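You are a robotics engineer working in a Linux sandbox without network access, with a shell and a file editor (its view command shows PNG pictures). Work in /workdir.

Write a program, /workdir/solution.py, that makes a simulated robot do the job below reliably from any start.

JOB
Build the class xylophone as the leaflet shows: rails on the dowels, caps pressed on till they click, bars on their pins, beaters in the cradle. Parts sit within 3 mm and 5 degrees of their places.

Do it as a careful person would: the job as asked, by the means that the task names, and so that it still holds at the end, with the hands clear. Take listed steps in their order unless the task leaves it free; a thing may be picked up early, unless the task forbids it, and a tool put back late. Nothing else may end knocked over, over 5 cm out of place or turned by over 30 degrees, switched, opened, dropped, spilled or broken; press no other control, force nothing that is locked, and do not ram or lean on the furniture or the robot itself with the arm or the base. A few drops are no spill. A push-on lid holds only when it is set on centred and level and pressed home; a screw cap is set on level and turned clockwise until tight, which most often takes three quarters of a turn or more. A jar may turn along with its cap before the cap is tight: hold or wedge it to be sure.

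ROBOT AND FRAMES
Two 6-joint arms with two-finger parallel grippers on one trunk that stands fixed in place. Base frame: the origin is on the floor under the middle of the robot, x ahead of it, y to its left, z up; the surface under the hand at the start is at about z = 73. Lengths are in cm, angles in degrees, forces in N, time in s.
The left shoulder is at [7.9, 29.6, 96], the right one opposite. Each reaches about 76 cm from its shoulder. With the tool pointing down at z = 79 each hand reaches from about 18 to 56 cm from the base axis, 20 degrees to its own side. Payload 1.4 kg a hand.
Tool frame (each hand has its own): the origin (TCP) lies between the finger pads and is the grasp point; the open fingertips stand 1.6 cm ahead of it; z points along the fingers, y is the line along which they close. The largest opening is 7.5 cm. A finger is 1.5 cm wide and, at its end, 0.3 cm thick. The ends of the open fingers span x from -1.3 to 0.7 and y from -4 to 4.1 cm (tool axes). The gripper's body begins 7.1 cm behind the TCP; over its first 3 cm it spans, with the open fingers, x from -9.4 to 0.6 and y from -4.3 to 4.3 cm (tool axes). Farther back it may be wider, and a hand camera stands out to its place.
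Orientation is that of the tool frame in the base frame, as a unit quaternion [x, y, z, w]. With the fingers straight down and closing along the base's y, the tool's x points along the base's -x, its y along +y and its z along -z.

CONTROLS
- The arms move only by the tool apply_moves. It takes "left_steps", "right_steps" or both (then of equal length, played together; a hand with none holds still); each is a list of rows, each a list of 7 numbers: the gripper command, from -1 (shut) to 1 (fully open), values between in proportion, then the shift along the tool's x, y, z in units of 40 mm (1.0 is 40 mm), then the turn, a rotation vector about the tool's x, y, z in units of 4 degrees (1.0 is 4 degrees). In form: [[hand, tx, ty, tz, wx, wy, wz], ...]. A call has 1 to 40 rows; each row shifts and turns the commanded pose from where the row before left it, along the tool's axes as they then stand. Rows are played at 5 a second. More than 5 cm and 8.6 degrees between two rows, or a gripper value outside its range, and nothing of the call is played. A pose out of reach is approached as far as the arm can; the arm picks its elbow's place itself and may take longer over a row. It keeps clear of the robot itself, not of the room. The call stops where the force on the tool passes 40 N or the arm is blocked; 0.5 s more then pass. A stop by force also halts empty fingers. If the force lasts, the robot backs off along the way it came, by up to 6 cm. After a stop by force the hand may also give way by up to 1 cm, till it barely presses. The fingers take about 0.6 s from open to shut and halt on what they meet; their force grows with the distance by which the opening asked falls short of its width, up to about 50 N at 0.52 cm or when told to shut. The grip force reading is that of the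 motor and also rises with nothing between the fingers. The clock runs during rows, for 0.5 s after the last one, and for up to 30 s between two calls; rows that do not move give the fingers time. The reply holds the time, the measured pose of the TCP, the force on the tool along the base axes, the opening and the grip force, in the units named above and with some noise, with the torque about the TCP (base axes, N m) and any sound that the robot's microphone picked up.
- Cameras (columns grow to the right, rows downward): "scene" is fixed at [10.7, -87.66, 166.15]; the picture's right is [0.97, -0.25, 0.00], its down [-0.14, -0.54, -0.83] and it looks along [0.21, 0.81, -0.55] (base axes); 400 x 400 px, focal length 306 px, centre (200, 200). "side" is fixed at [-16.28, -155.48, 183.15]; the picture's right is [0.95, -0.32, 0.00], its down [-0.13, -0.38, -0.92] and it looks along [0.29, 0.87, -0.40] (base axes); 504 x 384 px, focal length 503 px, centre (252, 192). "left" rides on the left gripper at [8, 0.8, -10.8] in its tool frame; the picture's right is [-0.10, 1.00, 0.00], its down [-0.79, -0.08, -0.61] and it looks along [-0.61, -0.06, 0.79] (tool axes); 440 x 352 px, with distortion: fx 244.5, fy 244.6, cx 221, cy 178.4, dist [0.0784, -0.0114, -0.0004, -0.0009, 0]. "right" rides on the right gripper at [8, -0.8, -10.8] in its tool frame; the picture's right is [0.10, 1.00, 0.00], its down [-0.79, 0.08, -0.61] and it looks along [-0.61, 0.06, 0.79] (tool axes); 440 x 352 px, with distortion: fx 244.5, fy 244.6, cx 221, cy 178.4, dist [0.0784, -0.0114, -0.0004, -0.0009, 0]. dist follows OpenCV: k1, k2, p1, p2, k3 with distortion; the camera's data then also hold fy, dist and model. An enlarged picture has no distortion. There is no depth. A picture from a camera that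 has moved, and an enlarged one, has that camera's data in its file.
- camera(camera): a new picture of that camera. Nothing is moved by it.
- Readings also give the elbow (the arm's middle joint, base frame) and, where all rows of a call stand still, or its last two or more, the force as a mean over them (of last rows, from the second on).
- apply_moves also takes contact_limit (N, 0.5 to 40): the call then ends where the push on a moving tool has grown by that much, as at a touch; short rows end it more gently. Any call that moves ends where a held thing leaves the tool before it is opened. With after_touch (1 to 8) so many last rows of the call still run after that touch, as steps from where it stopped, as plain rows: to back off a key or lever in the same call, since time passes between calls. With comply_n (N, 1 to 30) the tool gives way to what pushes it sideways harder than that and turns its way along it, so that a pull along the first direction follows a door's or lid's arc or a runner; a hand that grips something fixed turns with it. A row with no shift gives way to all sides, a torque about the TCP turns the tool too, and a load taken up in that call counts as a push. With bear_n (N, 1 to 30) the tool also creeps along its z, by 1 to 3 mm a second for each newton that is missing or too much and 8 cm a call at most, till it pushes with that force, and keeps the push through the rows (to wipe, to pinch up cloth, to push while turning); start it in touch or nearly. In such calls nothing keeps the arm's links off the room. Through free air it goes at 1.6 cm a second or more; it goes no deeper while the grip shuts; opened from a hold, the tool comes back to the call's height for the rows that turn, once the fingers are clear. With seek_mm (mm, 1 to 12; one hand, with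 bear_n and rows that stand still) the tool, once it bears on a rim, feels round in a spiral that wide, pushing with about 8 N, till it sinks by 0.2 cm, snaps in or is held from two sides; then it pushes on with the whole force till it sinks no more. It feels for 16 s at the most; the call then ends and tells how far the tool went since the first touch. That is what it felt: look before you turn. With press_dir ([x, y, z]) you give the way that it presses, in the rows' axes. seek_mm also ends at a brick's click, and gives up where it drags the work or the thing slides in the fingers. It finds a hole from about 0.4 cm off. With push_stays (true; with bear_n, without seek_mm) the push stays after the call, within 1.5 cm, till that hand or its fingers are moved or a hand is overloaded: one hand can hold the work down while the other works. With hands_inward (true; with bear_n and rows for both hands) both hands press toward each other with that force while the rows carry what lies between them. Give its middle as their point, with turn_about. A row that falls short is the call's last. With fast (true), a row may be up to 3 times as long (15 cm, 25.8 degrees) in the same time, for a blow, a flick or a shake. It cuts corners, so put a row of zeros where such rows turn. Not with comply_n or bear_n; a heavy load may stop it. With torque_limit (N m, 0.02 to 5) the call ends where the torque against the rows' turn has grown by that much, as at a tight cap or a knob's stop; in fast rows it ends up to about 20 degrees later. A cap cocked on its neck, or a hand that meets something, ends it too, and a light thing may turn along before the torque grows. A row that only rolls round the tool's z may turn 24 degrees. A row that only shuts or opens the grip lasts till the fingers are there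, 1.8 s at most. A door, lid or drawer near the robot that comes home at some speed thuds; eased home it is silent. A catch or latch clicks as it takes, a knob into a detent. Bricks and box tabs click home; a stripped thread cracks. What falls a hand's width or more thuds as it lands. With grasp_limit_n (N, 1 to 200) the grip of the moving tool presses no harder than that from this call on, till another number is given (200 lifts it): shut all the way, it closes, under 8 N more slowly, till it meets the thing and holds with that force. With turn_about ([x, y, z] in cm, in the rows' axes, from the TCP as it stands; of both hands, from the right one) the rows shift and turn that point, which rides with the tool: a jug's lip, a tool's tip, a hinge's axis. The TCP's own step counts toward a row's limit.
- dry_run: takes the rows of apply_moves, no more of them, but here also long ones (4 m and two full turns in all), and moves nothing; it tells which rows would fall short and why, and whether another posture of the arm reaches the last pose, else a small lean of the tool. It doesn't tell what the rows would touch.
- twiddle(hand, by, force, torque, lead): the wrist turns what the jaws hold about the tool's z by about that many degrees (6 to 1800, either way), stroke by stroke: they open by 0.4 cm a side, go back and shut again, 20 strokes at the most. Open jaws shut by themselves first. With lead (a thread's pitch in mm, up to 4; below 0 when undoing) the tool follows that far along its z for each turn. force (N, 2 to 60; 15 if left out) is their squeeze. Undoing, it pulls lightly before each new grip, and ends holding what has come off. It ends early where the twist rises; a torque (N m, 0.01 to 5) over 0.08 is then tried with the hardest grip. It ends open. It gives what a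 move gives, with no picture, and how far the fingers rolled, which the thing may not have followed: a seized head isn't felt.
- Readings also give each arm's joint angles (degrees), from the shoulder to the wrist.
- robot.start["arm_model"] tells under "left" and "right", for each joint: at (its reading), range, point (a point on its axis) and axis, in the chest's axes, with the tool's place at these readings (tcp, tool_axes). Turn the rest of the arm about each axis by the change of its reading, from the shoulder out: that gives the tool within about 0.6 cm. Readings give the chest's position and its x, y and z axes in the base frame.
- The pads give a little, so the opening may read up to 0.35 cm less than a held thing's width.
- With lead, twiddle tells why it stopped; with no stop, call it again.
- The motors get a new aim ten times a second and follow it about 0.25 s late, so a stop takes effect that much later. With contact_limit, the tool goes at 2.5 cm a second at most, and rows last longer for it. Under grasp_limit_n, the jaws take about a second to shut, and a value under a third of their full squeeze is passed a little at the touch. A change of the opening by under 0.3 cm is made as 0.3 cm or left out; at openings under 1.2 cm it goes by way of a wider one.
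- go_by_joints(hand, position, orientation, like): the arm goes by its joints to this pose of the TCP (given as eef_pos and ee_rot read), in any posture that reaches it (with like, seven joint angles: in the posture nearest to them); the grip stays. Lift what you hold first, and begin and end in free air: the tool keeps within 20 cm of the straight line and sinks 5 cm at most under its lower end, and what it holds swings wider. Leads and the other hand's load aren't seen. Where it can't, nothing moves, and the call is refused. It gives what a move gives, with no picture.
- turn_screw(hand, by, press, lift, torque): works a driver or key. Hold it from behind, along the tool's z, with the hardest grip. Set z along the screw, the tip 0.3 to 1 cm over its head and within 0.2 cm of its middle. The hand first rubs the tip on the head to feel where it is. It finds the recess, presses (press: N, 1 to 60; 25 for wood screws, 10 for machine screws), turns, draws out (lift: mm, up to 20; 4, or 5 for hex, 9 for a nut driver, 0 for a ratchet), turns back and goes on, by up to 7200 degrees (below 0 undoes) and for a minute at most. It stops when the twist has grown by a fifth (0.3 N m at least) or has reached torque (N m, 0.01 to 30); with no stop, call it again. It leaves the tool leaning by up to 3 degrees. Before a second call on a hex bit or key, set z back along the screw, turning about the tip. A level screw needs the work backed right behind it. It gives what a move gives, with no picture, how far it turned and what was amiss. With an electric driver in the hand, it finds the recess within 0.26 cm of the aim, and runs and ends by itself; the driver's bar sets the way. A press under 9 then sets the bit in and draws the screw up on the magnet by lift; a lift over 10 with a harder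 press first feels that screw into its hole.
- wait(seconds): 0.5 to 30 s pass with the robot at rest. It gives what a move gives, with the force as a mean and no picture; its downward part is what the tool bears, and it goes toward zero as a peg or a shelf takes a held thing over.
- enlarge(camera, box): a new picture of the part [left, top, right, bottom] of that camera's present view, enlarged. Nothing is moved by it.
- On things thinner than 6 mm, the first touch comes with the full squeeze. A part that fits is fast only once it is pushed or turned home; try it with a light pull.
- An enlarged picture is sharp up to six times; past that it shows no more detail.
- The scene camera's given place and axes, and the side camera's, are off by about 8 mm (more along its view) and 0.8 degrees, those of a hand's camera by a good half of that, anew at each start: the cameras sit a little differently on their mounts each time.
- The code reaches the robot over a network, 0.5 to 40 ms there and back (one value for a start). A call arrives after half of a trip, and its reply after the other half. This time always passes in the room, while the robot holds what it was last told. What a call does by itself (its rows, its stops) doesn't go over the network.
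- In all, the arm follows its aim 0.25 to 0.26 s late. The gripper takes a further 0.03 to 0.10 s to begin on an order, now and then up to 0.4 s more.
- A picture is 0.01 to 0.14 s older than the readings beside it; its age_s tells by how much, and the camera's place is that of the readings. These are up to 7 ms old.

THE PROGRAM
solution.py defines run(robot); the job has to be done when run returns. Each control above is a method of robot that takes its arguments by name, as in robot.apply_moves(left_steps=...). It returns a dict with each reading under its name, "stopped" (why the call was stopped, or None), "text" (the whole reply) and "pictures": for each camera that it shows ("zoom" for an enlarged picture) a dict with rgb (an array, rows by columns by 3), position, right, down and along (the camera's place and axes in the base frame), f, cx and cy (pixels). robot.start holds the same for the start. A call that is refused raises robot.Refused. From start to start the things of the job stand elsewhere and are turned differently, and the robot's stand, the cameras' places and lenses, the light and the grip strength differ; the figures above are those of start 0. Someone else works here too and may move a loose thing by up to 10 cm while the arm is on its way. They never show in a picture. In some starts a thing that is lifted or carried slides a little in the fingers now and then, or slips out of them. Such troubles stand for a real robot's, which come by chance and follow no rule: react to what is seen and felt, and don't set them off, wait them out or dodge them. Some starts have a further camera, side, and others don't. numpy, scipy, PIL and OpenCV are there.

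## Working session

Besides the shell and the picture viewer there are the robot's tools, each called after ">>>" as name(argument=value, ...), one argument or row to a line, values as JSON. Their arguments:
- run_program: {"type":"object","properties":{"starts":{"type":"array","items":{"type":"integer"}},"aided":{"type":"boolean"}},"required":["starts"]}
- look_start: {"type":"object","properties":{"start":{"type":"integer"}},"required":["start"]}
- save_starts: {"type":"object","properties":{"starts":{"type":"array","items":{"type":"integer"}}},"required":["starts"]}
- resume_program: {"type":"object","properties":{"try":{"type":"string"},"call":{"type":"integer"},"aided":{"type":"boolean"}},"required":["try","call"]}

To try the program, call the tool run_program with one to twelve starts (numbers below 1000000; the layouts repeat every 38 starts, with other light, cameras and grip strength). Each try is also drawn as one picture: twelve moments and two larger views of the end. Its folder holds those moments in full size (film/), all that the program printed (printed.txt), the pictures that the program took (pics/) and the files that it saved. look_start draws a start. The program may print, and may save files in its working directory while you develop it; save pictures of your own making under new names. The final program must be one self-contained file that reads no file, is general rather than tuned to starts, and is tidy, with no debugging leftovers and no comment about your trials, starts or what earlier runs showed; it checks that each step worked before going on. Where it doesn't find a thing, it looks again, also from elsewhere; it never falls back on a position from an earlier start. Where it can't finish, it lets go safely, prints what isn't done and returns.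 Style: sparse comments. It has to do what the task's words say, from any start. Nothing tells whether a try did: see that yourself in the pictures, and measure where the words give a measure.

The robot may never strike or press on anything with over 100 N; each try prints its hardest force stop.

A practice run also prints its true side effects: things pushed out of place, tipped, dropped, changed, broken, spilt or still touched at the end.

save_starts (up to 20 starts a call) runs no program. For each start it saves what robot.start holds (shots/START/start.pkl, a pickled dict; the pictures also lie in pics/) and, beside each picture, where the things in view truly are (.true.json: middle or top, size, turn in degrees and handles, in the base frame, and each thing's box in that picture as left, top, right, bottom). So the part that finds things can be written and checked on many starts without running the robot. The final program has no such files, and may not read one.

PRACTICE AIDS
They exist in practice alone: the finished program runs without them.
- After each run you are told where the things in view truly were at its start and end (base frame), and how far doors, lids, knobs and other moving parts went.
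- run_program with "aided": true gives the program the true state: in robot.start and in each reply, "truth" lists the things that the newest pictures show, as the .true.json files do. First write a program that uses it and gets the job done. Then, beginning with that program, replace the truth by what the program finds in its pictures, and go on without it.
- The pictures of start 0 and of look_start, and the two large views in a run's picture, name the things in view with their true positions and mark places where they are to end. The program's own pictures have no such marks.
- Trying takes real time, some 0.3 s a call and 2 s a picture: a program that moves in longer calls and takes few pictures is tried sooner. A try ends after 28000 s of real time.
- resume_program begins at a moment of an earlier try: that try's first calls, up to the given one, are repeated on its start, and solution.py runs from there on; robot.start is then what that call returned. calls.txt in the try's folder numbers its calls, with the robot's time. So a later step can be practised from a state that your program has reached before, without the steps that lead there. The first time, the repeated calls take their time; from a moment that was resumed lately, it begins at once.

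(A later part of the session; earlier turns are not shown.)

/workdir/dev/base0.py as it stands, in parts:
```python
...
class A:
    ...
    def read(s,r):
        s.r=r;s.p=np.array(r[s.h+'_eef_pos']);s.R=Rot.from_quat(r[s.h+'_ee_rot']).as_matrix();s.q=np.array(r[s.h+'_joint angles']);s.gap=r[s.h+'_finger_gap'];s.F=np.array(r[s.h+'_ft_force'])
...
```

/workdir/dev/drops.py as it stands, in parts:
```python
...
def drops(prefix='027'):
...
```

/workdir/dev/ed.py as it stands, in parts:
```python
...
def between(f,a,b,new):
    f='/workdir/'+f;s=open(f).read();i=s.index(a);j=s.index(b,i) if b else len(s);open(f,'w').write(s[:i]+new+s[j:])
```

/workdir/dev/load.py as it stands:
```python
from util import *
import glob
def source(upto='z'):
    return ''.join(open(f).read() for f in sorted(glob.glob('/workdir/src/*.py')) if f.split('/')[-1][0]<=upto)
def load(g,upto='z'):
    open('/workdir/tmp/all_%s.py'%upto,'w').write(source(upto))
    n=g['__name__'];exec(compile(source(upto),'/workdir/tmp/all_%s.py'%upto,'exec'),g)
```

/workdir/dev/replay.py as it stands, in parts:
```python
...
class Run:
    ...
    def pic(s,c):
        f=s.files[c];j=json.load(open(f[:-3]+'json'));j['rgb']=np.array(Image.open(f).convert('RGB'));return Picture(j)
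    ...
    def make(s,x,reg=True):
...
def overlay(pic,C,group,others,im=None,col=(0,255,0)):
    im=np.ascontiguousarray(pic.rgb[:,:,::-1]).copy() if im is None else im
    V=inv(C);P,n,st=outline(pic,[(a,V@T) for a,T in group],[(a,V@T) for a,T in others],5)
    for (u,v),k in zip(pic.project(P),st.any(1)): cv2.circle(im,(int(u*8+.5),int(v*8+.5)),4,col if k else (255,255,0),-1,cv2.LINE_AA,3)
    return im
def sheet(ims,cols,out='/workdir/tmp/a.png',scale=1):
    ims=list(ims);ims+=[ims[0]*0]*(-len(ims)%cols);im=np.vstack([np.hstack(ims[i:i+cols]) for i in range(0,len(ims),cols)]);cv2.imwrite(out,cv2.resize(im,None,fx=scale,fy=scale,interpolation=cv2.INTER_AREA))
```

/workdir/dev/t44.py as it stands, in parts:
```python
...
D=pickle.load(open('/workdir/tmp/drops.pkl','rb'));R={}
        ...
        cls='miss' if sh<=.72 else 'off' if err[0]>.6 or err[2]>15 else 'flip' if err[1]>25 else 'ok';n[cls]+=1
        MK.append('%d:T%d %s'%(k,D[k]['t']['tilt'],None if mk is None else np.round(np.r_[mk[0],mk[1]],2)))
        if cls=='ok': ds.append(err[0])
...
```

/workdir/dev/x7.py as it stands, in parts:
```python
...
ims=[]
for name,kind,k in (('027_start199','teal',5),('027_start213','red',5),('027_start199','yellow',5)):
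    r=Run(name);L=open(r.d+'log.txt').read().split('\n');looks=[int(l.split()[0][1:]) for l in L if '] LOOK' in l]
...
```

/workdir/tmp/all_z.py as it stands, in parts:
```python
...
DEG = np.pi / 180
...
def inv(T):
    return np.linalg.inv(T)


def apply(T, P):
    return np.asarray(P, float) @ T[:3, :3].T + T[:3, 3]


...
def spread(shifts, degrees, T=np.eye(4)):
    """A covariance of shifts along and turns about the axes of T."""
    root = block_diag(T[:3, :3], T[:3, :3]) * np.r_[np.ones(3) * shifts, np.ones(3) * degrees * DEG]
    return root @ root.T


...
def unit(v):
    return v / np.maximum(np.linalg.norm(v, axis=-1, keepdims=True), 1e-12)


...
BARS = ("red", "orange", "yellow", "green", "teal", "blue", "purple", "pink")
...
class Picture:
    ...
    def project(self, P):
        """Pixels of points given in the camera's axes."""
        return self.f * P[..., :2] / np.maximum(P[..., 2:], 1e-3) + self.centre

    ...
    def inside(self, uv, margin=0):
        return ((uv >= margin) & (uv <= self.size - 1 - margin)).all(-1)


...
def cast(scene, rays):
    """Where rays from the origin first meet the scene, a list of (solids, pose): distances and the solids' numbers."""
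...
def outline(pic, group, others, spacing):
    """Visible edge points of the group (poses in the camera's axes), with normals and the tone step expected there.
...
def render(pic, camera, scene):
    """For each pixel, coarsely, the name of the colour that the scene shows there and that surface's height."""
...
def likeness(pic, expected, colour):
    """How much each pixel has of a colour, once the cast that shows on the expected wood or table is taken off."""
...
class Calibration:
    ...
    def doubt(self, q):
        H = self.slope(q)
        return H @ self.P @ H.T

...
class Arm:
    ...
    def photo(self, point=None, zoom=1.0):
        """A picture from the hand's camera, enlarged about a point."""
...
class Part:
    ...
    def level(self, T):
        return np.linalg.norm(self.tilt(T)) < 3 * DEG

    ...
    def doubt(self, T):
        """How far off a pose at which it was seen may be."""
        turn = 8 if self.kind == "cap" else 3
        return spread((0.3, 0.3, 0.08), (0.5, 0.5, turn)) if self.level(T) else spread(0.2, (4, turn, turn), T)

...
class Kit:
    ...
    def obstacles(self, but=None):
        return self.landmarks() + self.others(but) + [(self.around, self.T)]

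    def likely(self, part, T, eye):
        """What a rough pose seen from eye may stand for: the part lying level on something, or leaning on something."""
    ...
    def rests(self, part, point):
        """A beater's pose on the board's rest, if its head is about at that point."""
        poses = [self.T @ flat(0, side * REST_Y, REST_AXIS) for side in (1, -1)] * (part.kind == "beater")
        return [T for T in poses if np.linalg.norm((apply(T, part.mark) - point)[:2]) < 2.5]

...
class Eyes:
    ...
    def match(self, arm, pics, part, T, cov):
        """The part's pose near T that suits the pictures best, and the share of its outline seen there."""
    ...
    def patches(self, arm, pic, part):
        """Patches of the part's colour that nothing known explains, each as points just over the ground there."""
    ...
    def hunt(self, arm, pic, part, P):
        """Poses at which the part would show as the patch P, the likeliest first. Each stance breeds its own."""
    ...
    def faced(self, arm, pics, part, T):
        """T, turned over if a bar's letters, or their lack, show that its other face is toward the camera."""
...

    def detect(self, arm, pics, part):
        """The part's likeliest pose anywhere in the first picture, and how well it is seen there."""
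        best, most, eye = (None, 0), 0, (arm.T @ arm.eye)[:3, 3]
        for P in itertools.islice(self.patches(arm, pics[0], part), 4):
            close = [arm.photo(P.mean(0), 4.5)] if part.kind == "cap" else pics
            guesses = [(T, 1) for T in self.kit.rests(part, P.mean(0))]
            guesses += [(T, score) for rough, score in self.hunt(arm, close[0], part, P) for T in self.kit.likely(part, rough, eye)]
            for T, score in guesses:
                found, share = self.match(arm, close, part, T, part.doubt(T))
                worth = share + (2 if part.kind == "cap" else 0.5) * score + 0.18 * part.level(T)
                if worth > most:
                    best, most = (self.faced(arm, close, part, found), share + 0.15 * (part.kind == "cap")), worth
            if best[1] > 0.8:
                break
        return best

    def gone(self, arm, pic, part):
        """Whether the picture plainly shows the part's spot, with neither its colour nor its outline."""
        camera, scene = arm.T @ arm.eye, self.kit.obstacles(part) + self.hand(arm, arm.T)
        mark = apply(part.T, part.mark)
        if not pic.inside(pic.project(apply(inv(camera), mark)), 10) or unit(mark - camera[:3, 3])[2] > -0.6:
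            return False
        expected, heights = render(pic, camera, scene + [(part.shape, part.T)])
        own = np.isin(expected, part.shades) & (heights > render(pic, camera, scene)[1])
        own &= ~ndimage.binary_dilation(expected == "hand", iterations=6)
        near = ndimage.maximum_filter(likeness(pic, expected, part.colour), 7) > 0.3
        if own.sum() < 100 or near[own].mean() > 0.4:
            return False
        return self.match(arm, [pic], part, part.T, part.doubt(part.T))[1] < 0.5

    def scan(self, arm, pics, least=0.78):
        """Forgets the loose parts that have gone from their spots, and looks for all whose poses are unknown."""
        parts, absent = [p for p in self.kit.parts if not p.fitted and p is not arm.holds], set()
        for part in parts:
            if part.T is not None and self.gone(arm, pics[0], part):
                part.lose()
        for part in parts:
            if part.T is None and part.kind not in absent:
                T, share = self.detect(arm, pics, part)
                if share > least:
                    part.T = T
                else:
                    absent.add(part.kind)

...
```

View /workdir/tmp/a.png

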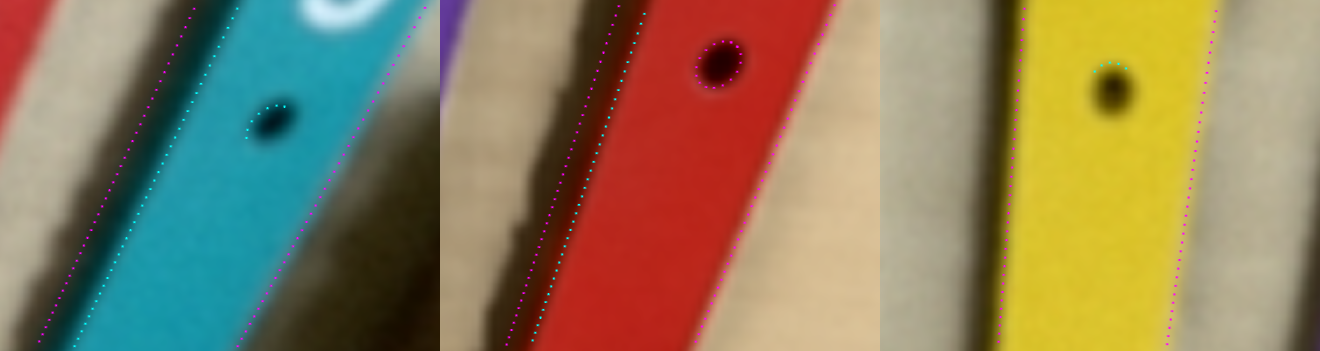

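```bash
cd /workdir/dev; cat ed.py; cat > e.py <<'E'
from ed import *
between('g_eyes','    def detect(self','    def gone(self','''    def shown(self, arm, pic, part, T):
        """How much of the part, at T, is in the picture and clear of the hand."""
        back = inv(arm.T @ arm.eye)
        P, hand = apply(back @ T, part.cloud), [(solids, back @ H) for solids, H in self.hand(arm, arm.T)]
        return np.mean(pic.inside(pic.project(P)) & (cast(hand, unit(P))[0] > np.linalg.norm(P, axis=1)))

    def detect(self, arm, pics, part):
        """The part's likeliest pose anywhere in the first picture, and how well it is seen there."""
        best, most, eye = (None, 0), 0, (arm.T @ arm.eye)[:3, 3]
        for P in itertools.islice(self.patches(arm, pics[0], part), 4):
            for T in self.kit.rests(part, P.mean(0)):
                close = [pics[0], arm.photo(apply(T, part.mark), 4.5)]
                found, share = self.match(arm, close, part, T, spread((0.5, 0.2, 0.1), 0.3))
                if share > 0.65:
                    return found, 1
            close = [arm.photo(P.mean(0), 4.5)] if part.kind == "cap" else pics
            for rough, score in self.hunt(arm, close[0], part, P):
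                for T in self.kit.likely(part, rough, eye):
                    found, share = self.match(arm, close, part, T, part.doubt(T))
                    worth = share + (2 if part.kind == "cap" else 0.5) * score + 0.18 * part.level(T)
                    if worth > most:
                        sure = share + 0.15 if part.kind == "cap" else max(share, 0.45 * share + 0.55 * score)
                        sure *= self.shown(arm, pics[0], part, found) > 0.5
                        best, most = (self.faced(arm, close, part, found), sure), worth
            if best[1] > 0.8:
                break
        return best

''')
E
python3 e.py; time python3 t47.py
```

```text
def sub(f,a,b,n=1):
    f='/workdir/'+f;s=open(f).read();assert a in s,(f,a);open(f,'w').write(s.replace(a,b) if n==0 else s.replace(a,b,n))
def between(f,a,b,new):
    f='/workdir/'+f;s=open(f).read();i=s.index(a);j=s.index(b,i) if b else len(s);open(f,'w').write(s[:i]+new+s[j:])
192 8.5s/look cap[-0.2  0.5  0. ] t0/0 y-0.0 -beater -beater
193 7.8s/look -beater -beater
194 7.0s/look -beater -beater
197 6.7s/look -beater -beater
199 7.4s/look -yellow -teal beater[-2.7 -0.4  0.9] t5/90 y-0.3 -beater
201 6.3s/look -beater -beater
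205 7.2s/look teal[ 0.   0.1 -0.1] t0/0 y2.2 -beater -beater
208 7.1s/look beater[-16.3   6.4   1.1] t1/90 y44.9 -beater
212 7.3s/look beater[-16.    6.7   1.1] t1/90 y47.4 -beater
213 8.8s/look -red yellow[-0.   0.5 -0. ] t0/0 y4.7 -beater -beater
215 7.2s/look -beater
221 7.0s/look cap[ 0.1 -0.1  0. ] t89/0 y-0.0 red[-0.2  0.2 -0. ] t0/0 y-2.5 -beaterTraceback (most recent call last):
  File "/workdir/dev/e.py", line 2, in <module>
    between('g_eyes','    def detect(self','    def gone(self','''    def shown(self, arm, pic, part, T):
    ~~~~~~~^^^^^^^^^^^^^^^^^^^^^^^^^^^^^^^^^^^^^^^^^^^^^^^^^^^^^^^^^^^^^^^^^^^^^^^^^^^^^^^^^^^^^^^^^^^^^^
            """How much of the part, at T, is in the picture and clear of the hand."""
            ^^^^^^^^^^^^^^^^^^^^^^^^^^^^^^^^^^^^^^^^^^^^^^^^^^^^^^^^^^^^^^^^^^^^^^^^^^
    ...<25 lines>...
    
    
    ''')
    ^^^^
  File "/workdir/dev/ed.py", line 4, in between
    f='/workdir/'+f;s=open(f).read();i=s.index(a);j=s.index(b,i) if b else len(s);open(f,'w').write(s[:i]+new+s[j:])
                      ~~~~^^^
FileNotFoundError: [Errno 2] No such file or directory: '/workdir/g_eyes'

real	4m30.985s
user	8m8.728s
sys	0m10.949s
```

```bash
cd /workdir/dev; cat > ed.py <<'E'
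def path(f): return '/workdir/'+(f if '.' in f else 'src/%s.py'%f)
def sub(f,a,b,n=1):
    f=path(f);s=open(f).read();assert a in s,(f,a);open(f,'w').write(s.replace(a,b) if n==0 else s.replace(a,b,n))
def between(f,a,b,new):
    f=path(f);s=open(f).read();i=s.index(a);j=s.index(b,i) if b else len(s);open(f,'w').write(s[:i]+new+s[j:])
E
python3 e.py && time python3 t47.py
```

```text
192 8.0s/look cap[-0.2  0.5  0. ] t0/0 y-0.0
193 7.5s/look 
194 6.8s/look 
197 6.9s/look purple[-10.8 -65.8   0.3] t50/0 y79.7
199 7.0s/look -teal beater[-2.7 -0.4  0.9] t5/90 y-0.3
201 6.3s/look 
205 6.8s/look 
208 6.9s/look 
212 5.8s/look 
213 7.4s/look 
215 7.1s/look 
221 7.0s/look cap[ 0.1 -0.1  0. ] t89/0 y-0.0
real	4m15.894s
user	7m44.056s
sys	0m10.752s
```

```bash
cd /workdir/dev; cat > t48.py <<'E'
from replay import *
ims=[]
for spec in sys.argv[1:]:
    name,kind,ks=spec.split(':');name='027_start'+name
    r=Run(name);L=open(r.d+'log.txt').read().split('\n');looks=[int(l.split()[0][1:]) for l in L if '] LOOK' in l]
    for k in map(int,ks):
        e,a,pics=r.make(next(s for s in r.snaps if s['call']>looks[k]));parts=[p for p in e.kit.parts if p.kind==kind]
        for p in e.kit.parts: p.T=None
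        p=parts[0];C=a.T@a.eye
        for P in e.patches(a,pics[0],p):
            for T in e.kit.rests(p,P.mean(0)): print('rest',e.match(a,[pics[0],a.photo(apply(T,p.mark),4.5)],p,T,spread((0.5, 0.2, 0.1), 0.3))[1])
            for R,s in e.hunt(a,pics[0],p,P):
                for T in e.kit.likely(p,R,C[:3,3]):
                    F,s1=e.match(a,pics,p,T,p.doubt(T))
                    print(name[-3:],kind,k,len(P),apply(inv(e.kit.T),F[:3,3]).round(1),'score %.2f'%s,'tilt %.0f'%(np.arccos(T[2,2])/DEG),'%.2f'%s1,'shown %.2f'%e.shown(a,pics[0],p,F))
        T,sh=e.detect(a,pics,p)
        if T is not None:
            z=a.photo(apply(T,p.mark),2);im=overlay(z,C,[(p.shape,T)],e.kit.obstacles(p)+e.hand(a,a.T),None,(255,0,255));cv2.putText(im,'%s %s %d %.2f'%(name[-3:],kind,k,sh),(4,30),0,.9,(0,255,255),2);ims.append(im)
sheet(ims,3,scale=.8)
E
time python3 t48.py 197:purple:012 199:beater:1245 192:cap:013
```

```text
197 purple 0 70 [ -2.6 -25.2  -0. ] score 0.48 tilt 0 0.00 shown 0.31
197 purple 0 70 [ -3.9 -23.4   0.9] score 0.47 tilt 50 0.00 shown 0.32
197 purple 2 164 [13.5 34.9 -1.2] score 0.35 tilt 0 0.46 shown 1.00
199 beater 1 52 [21.  41.7  0.8] score 0.53 tilt 2 0.00 shown 0.36
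199 beater 1 52 [ 3.7 39.9  3.2] score 0.71 tilt 21 0.00 shown 0.76
199 beater 1 52 [ 3.6 40.7  3.6] score 0.69 tilt 22 0.00 shown 0.50
rest 0.7685393258426967
199 beater 2 213 [ 0.2 39.9  1.9] score 0.58 tilt 0 0.57 shown 0.74
199 beater 2 213 [ 0.2 39.9  1.8] score 0.58 tilt 0 0.57 shown 0.74
199 beater 2 213 [ 0.2 39.9  1.9] score 0.57 tilt 0 0.58 shown 0.74
rest 0.9229508196721312
199 beater 5 178 [ 17.6 -47.3   0.8] score 0.43 tilt 2 0.67 shown 0.45
199 beater 5 178 [  0.2 -41.3   1.9] score 0.64 tilt 0 0.55 shown 0.74
199 beater 5 178 [  0.2 -41.5   1.9] score 0.64 tilt 0 0.56 shown 0.74
199 beater 5 178 [  0.2 -41.4   1.8] score 0.63 tilt 0 0.54 shown 0.75
192 cap 0 87 [-16.8  20.7  -0. ] score 0.91 tilt 0 0.00 shown 1.00
192 cap 0 87 [-17.3  20.    0.8] score 0.86 tilt 90 0.64 shown 1.00
192 cap 0 87 [-17.4  20.1   0.8] score 0.85 tilt 90 0.60 shown 1.00
192 cap 0 83 [-11.6  25.6  -0. ] score 0.94 tilt 0 1.00 shown 1.00
192 cap 0 83 [-12.2  25.    0.8] score 0.96 tilt 90 0.66 shown 1.00
192 cap 0 83 [-12.2  25.    0.8] score 0.96 tilt 90 0.65 shown 1.00
192 cap 0 31 [ -6.2 -31.5  -0. ] score 0.95 tilt 0 0.00 shown 1.00
192 cap 0 31 [ -6.8 -30.8   0.8] score 1.04 tilt 90 0.00 shown 1.00
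192 cap 0 31 [ -6.7 -30.8   0.8] score 1.04 tilt 90 0.95 shown 1.00
192 cap 0 31 [ -6.7 -30.8   0.8] score 1.04 tilt 90 0.95 shown 1.00
192 cap 0 19 [-25.  -11.8  -1.2] score 0.61 tilt 0 0.00 shown 1.00
192 cap 0 19 [-25.1 -11.1  -0.4] score 0.67 tilt 90 0.56 shown 1.00
192 cap 0 19 [-25.1 -11.1  -0.4] score 0.67 tilt 90 0.56 shown 1.00
192 cap 0 19 [-25.1 -11.1  -0.4] score 0.67 tilt 90 0.56 shown 1.00
192 cap 1 79 [-16.8  21.   -0. ] score 0.90 tilt 0 0.00 shown 1.00
192 cap 1 79 [-17.3  21.7   0.8] score 0.87 tilt 90 0.68 shown 1.00
192 cap 1 79 [-16.9  21.2   1.6] score 0.83 tilt 180 0.65 shown 1.00
192 cap 1 35 [-11.6  26.   -0. ] score 0.89 tilt 0 0.00 shown 1.00
192 cap 1 35 [-12.3  26.4   0.8] score 0.85 tilt 90 0.71 shown 1.00
192 cap 1 35 [-11.   25.8   0.8] score 0.82 tilt 90 0.00 shown 1.00
192 cap 3 44 [ -6.4 -31.   -0. ] score 0.94 tilt 0 0.00 shown 1.00
192 cap 3 44 [ -6.6 -30.8   1.6] score 1.02 tilt 180 0.63 shown 1.00
192 cap 3 44 [ -7.  -30.4   0.8] score 0.95 tilt 90 0.65 shown 1.00
192 cap 3 44 [ -7.  -30.4   0.8] score 0.95 tilt 90 0.65 shown 1.00
192 cap 3 42 [-16.7  20.8  -0. ] score 0.94 tilt 0 0.00 shown 1.00
192 cap 3 42 [-16.9  20.    0.8] score 1.01 tilt 90 0.62 shown 1.00
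192 cap 3 42 [-16.9  19.9   0.8] score 1.01 tilt 90 0.62 shown 1.00
192 cap 3 42 [-16.9  20.    0.8] score 1.01 tilt 90 0.62 shown 1.00
192 cap 3 30 [-11.5  25.7  -0. ] score 0.91 tilt 0 0.00 shown 1.00
192 cap 3 30 [-11.8  25.    0.8] score 0.97 tilt 90 0.00 shown 1.00
192 cap 3 30 [-11.8  25.    0.8] score 0.97 tilt 90 0.63 shown 1.00
192 cap 3 30 [-11.8  25.    0.8] score 0.97 tilt 90 0.63 shown 1.00
192 cap 3 5 [-3.9 33.8  0.8] score 0.75 tilt 90 0.75 shown 1.00
192 cap 3 5 [-3.8 33.8  0.8] score 0.75 tilt 90 0.75 shown 1.00
192 cap 3 5 [-4.1 33.7  0.8] score 0.69 tilt 90 0.00 shown 1.00
192 cap 3 4 [-3.9 33.8  0.8] score 0.75 tilt 90 0.75 shown 1.00
192 cap 3 4 [-4.  33.6  0.8] score 0.69 tilt 90 0.00 shown 1.00
192 cap 3 4 [-4.1 33.7  0.8] score 0.69 tilt 90 0.00 shown 1.00
real	0m35.814s
user	0m33.337s
sys	0m0.789s
```

View /workdir/tmp/a.png

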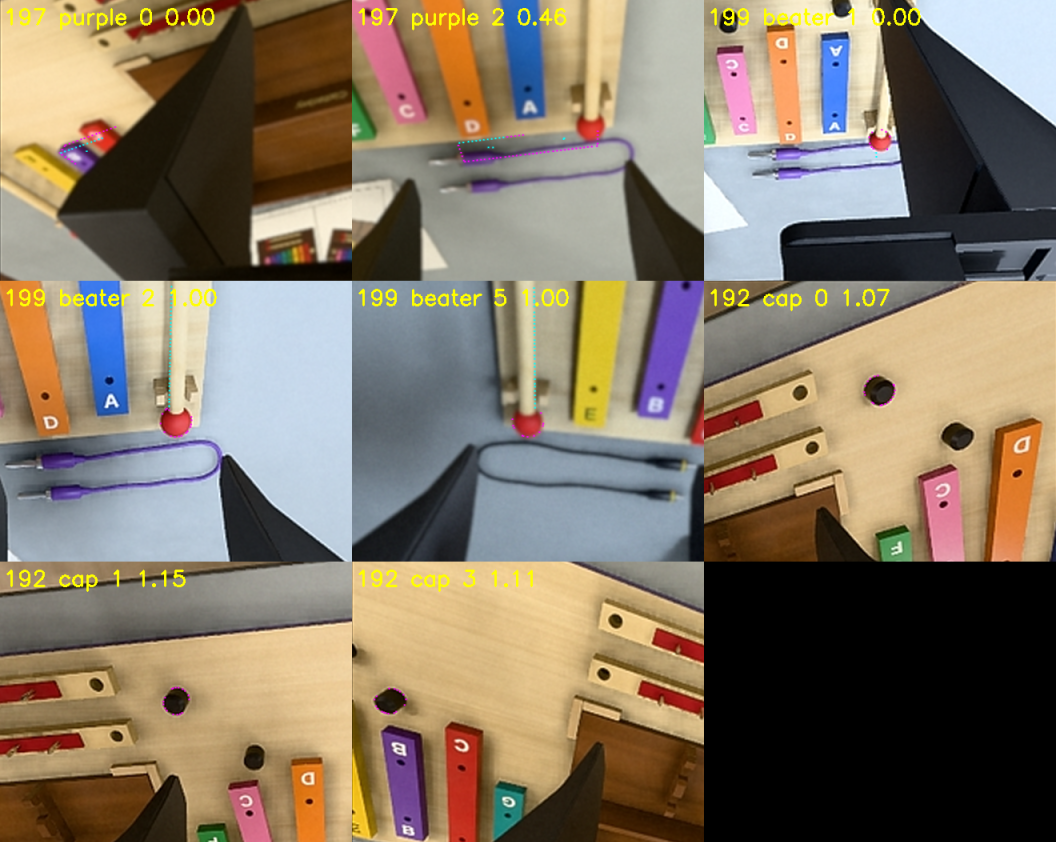

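```bash
cd /workdir/dev; cat > e.py <<'E'
from ed import *
sub('e_kit','[:2]) < 2.5]','[:2]) < 3.5]')
between('g_eyes','    def shown(self','    def detect(self','''    def shown(self, arm, pic, part, T):
        """How much of the part, at T, is in the picture and clear of the hand."""
        back = inv(arm.T @ arm.eye)
        P, hand = apply(back @ T, part.cloud), [(solids, back @ H) for solids, H in self.hand(arm, arm.T)]
        return np.mean(pic.inside(pic.project(P)) & (cast(hand, unit(P))[0] > np.linalg.norm(P, axis=1)))

    def filled(self, arm, pic, part, T, reach):
        """For each pixel that should show the part's colour when it is at T, whether that colour is within reach."""
        camera, scene = arm.T @ arm.eye, self.kit.obstacles(part) + self.hand(arm, arm.T)
        expected, heights = render(pic, camera, scene + [(part.shape, T)])
        own = np.isin(expected, part.shades) & (heights > render(pic, camera, scene)[1])
        own &= ~ndimage.binary_dilation(expected == "hand", iterations=6)
        return ndimage.maximum_filter(likeness(pic, expected, part.colour), 2 * reach + 1)[own] > 0.3

''')
between('g_eyes','    def detect(self','    def gone(self','''    def detect(self, arm, pics, part):
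        """The part's likeliest pose anywhere in the first picture, and how well it is seen there."""
        best, most, eye = (None, 0), 0, (arm.T @ arm.eye)[:3, 3]
        for P in itertools.islice(self.patches(arm, pics[0], part), 4):
            for T in self.kit.rests(part, P.mean(0)):
                close = [pics[0], arm.photo(apply(T, part.mark), 4.5)]
                found, share = self.match(arm, close, part, T, spread((0.5, 0.2, 0.1), 0.3))
                if share > 0.65:
                    return found, 1
            close = [arm.photo(P.mean(0), 4.5)] if part.kind == "cap" else pics
            for rough, score in self.hunt(arm, close[0], part, P):
                for T in self.kit.likely(part, rough, eye):
                    found, share = self.match(arm, close, part, T, part.doubt(T))
                    worth = share + (2 if part.kind == "cap" else 0.5) * score + 0.18 * part.level(T)
                    if worth > most and self.shown(arm, pics[0], part, found) > 0.5:
                        sure = share + 0.15 if part.kind == "cap" else max(share, 0.45 * share + 0.55 * score)
                        best, most = (self.faced(arm, close, part, found), sure), worth
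            if best[1] > 0.8:
                break
        if best[1] and part.kind in BARS:
            fill = self.filled(arm, pics[0], part, best[0], 1)
            self.marks = fill.sum() / max(len(fill), 1)
        return best

''')
between('g_eyes','    def gone(self','    def scan(self','''    def gone(self, arm, pic, part):
        """Whether the picture plainly shows the part's spot, with neither its colour nor its outline."""
        camera, mark = arm.T @ arm.eye, apply(part.T, part.mark)
        if not pic.inside(pic.project(apply(inv(camera), mark)), 10) or unit(mark - camera[:3, 3])[2] > -0.6:
            return False
        fill = self.filled(arm, pic, part, part.T, 3)
        if len(fill) < 100 or fill.mean() > 0.4:
            return False
        return self.match(arm, [pic], part, part.T, part.doubt(part.T))[1] < 0.5

''')
sub('dev/t44.py',"MK.append('%d:T%d %s'%(k,D[k]['t']['tilt'],None if mk is None else np.round(np.r_[mk[0],mk[1]],2)))","MK.append('%d%s:%.2f'%(k,'' if cls=='ok' else cls,mk or 0))")
E
python3 e.py && time MK=1 python3 t44.py bar
```

```text
5 off T29 0.85 d0.8 t0
7 off T20 0.63 d0.5 t37 | 0.89 d0.7 t0
9 off T32 0.82 d1.6 t25
31 off T31 0.89 d0.5 t0
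32 off T90 0.79 d1.1 t89
72 off T90 0.87 d0.7 t89
87 flip T130 0.98 d0.2 t53
97 off T3 0.74 d0.2 t43
115 off T46 0.88 d0.8 t45
123 off T87 0.66 d0.7 t89 | 0.00 - | 0.75 d2.4 t89
154 off T20 0.84 d1.3 t0
{'ok': 79, 'flip': 1, 'off': 10, 'miss': 0} first look 85 d median 0.10 time 1.6
4:0.95 5off:0.98 6:0.98 7off:0.93 8:0.97 9off:0.98 10:0.92 11:0.99 18:0.98 19:0.97 20:0.98 21:0.96 22:0.99 23:0.96 24:0.84 31off:0.95 32off:0.64 33:0.94 34:0.81 35:0.97 36:0.93 37:0.98 44:0.96 45:0.97 46:0.99 47:0.98 48:0.93 49:0.98 50:0.97 51:0.88 58:0.98 59:0.97 60:1.00 61:0.99 62:0.98 63:0.94 64:0.90 65:0.86 71:0.99 72off:0.66 73:0.99 74:0.91 75:0.97 76:0.93 77:0.97 84:0.94 85:0.99 86:1.00 87flip:0.98 88:0.95 89:0.94 90:0.95 91:0.94 97off:0.97 98:0.93 99:0.99 100:0.98 101:0.98 102:0.95 103:0.92 110:0.94 111:0.98 112:1.00 113:0.93 114:0.99 115off:0.95 116:0.97 123off:0.93 124:0.94 125:1.00 126:0.96 127:0.98 128:0.94 129:0.92 130:0.99 137:0.95 138:0.98 139:0.99 140:0.96 141:0.96 142:0.95 143:0.92 144:0.97 151:0.98 152:0.99 153:1.00 154off:0.77 155:0.95 156:0.92 157:0.99
real	1m49.338s
user	3m16.494s
sys	0m4.535s
```

```bash
cd /workdir/runs; ls | tail -30 | tr '\n' ' '; cat 026_*/log.txt | grep 'see lying' | awk '{split($6,a,"/"); k=$5; if(k!="cap"&&k!="rail"&&k!="beater")k="bar"; b=int(a[1]*10); h[k" "b]++} END{for(x in h)print x,h[x]}' | sort | tr '\n' ';'; echo; cat 026_*/log.txt | grep 'see held' | awk '{split($6,a,"/"); k=$5; if(k!="cap"&&k!="rail"&&k!="beater")k="bar"; b=int(a[1]*10); h[k" "b]++} END{for(x in h)print x,h[x]}' | sort | tr '\n' ';'
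```

```text
025_start59 025_start62 025_start67 025_start70 025_start72 025_start75 026_start154 026_start160 026_start162 026_start166 026_start169 026_start173 026_start176 026_start180 026_start181 026_start184 026_start186 026_start189 027_start192 027_start193 027_start194 027_start197 027_start199 027_start201 027_start205 027_start208 027_start212 027_start213 027_start215 027_start221 bar 0 16;bar 1 9;bar 10 69;bar 2 14;bar 3 14;bar 4 7;bar 5 12;bar 6 11;bar 7 44;bar 8 90;bar 9 259;beater 0 20;beater 1 24;beater 10 2;beater 2 51;beater 3 24;beater 4 23;beater 5 7;beater 6 2;beater 7 20;beater 8 37;beater 9 42;cap 0 4438;cap 1 262;cap 10 70;cap 2 795;cap 3 333;cap 4 110;cap 5 30;cap 6 11;cap 7 4;cap 8 14;cap 9 65;rail 0 2;rail 6 3;rail 7 57;rail 8 72;rail 9 5;
bar 10 1;bar 5 2;bar 6 6;bar 7 38;bar 8 107;bar 9 145;beater 0 1;beater 10 13;beater 6 4;beater 7 5;beater 8 12;beater 9 30;cap 10 60;cap 4 1;cap 5 2;cap 6 8;cap 7 11;cap 8 23;cap 9 45;rail 7 18;rail 8 58;rail 9 4;
```

```bash
cd /workdir/runs; grep -n -A2 'def gripped' ../tmp/src_v1/e_kit.py; cat 026_*/log.txt | awk '/PICK/{k=$4} /fingers 0.00/{ if(k!="cap"&&k!="rail"&&k!="beater")k="bar"; h[k" "$NF]++} END{for(x in h)print x":"h[x]}' | sort | tr '\n' ' '; echo; cd ../dev; python3 - <<'E'
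import pickle,collections
D=pickle.load(open('/workdir/tmp/drops.pkl','rb'))
c=collections.defaultdict(list)
for x in D:
    if x['t']: c[x['kind'] if x['kind'] in('cap','rail','beater') else 'bar'].append(int(x['t']['tilt']) if x['t']['centre'][2]>60 else -1)
for k,v in c.items(): print(k,sorted(v))
E
```

```text
61:    def gripped(self, gap):
62-        return self.width - 0.45 < gap < self.width + 0.2
63-
bar 0.00:4 bar 2.37:31 bar 2.38:53 bar 2.39:22 bar 2.40:1 bar 2.41:10 bar 2.42:1 bar 2.46:1 beater 0.94:11 beater 0.95:7 beater 0.96:4 beater 0.97:3 cap 1.44:6 cap 1.45:4 cap 1.46:3 cap 1.47:9 cap 1.48:25 cap 1.49:1 cap 1.50:5 rail 3.39:3 rail 3.40:5 rail 3.42:12 rail 3.43:5 rail 3.44:2 
cap [0, 0, 0, 0, 0, 0, 0, 0, 0, 0, 0, 0, 0, 0, 0, 0, 0, 0, 0, 0, 0, 0, 0, 0, 0, 0, 87, 87, 87, 87, 87, 87, 88, 88, 88, 88, 88, 88, 180, 180, 180, 180, 180]
bar [0, 0, 0, 0, 0, 0, 0, 0, 0, 0, 0, 0, 0, 0, 0, 0, 0, 0, 0, 0, 0, 0, 0, 0, 0, 0, 0, 0, 0, 0, 0, 0, 0, 0, 0, 0, 0, 0, 0, 0, 0, 0, 0, 0, 0, 0, 0, 0, 3, 9, 10, 13, 17, 19, 20, 20, 20, 23, 23, 24, 29, 31, 31, 32, 35, 39, 40, 40, 43, 43, 45, 46, 47, 87, 90, 90, 90, 90, 90, 90, 90, 115, 116, 124, 126, 130, 174, 175, 180, 180]
beater [-1, -1, -1, 68, 70, 88, 88, 88, 88, 88, 88, 88, 88, 88, 88, 89, 90, 90, 90]
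```

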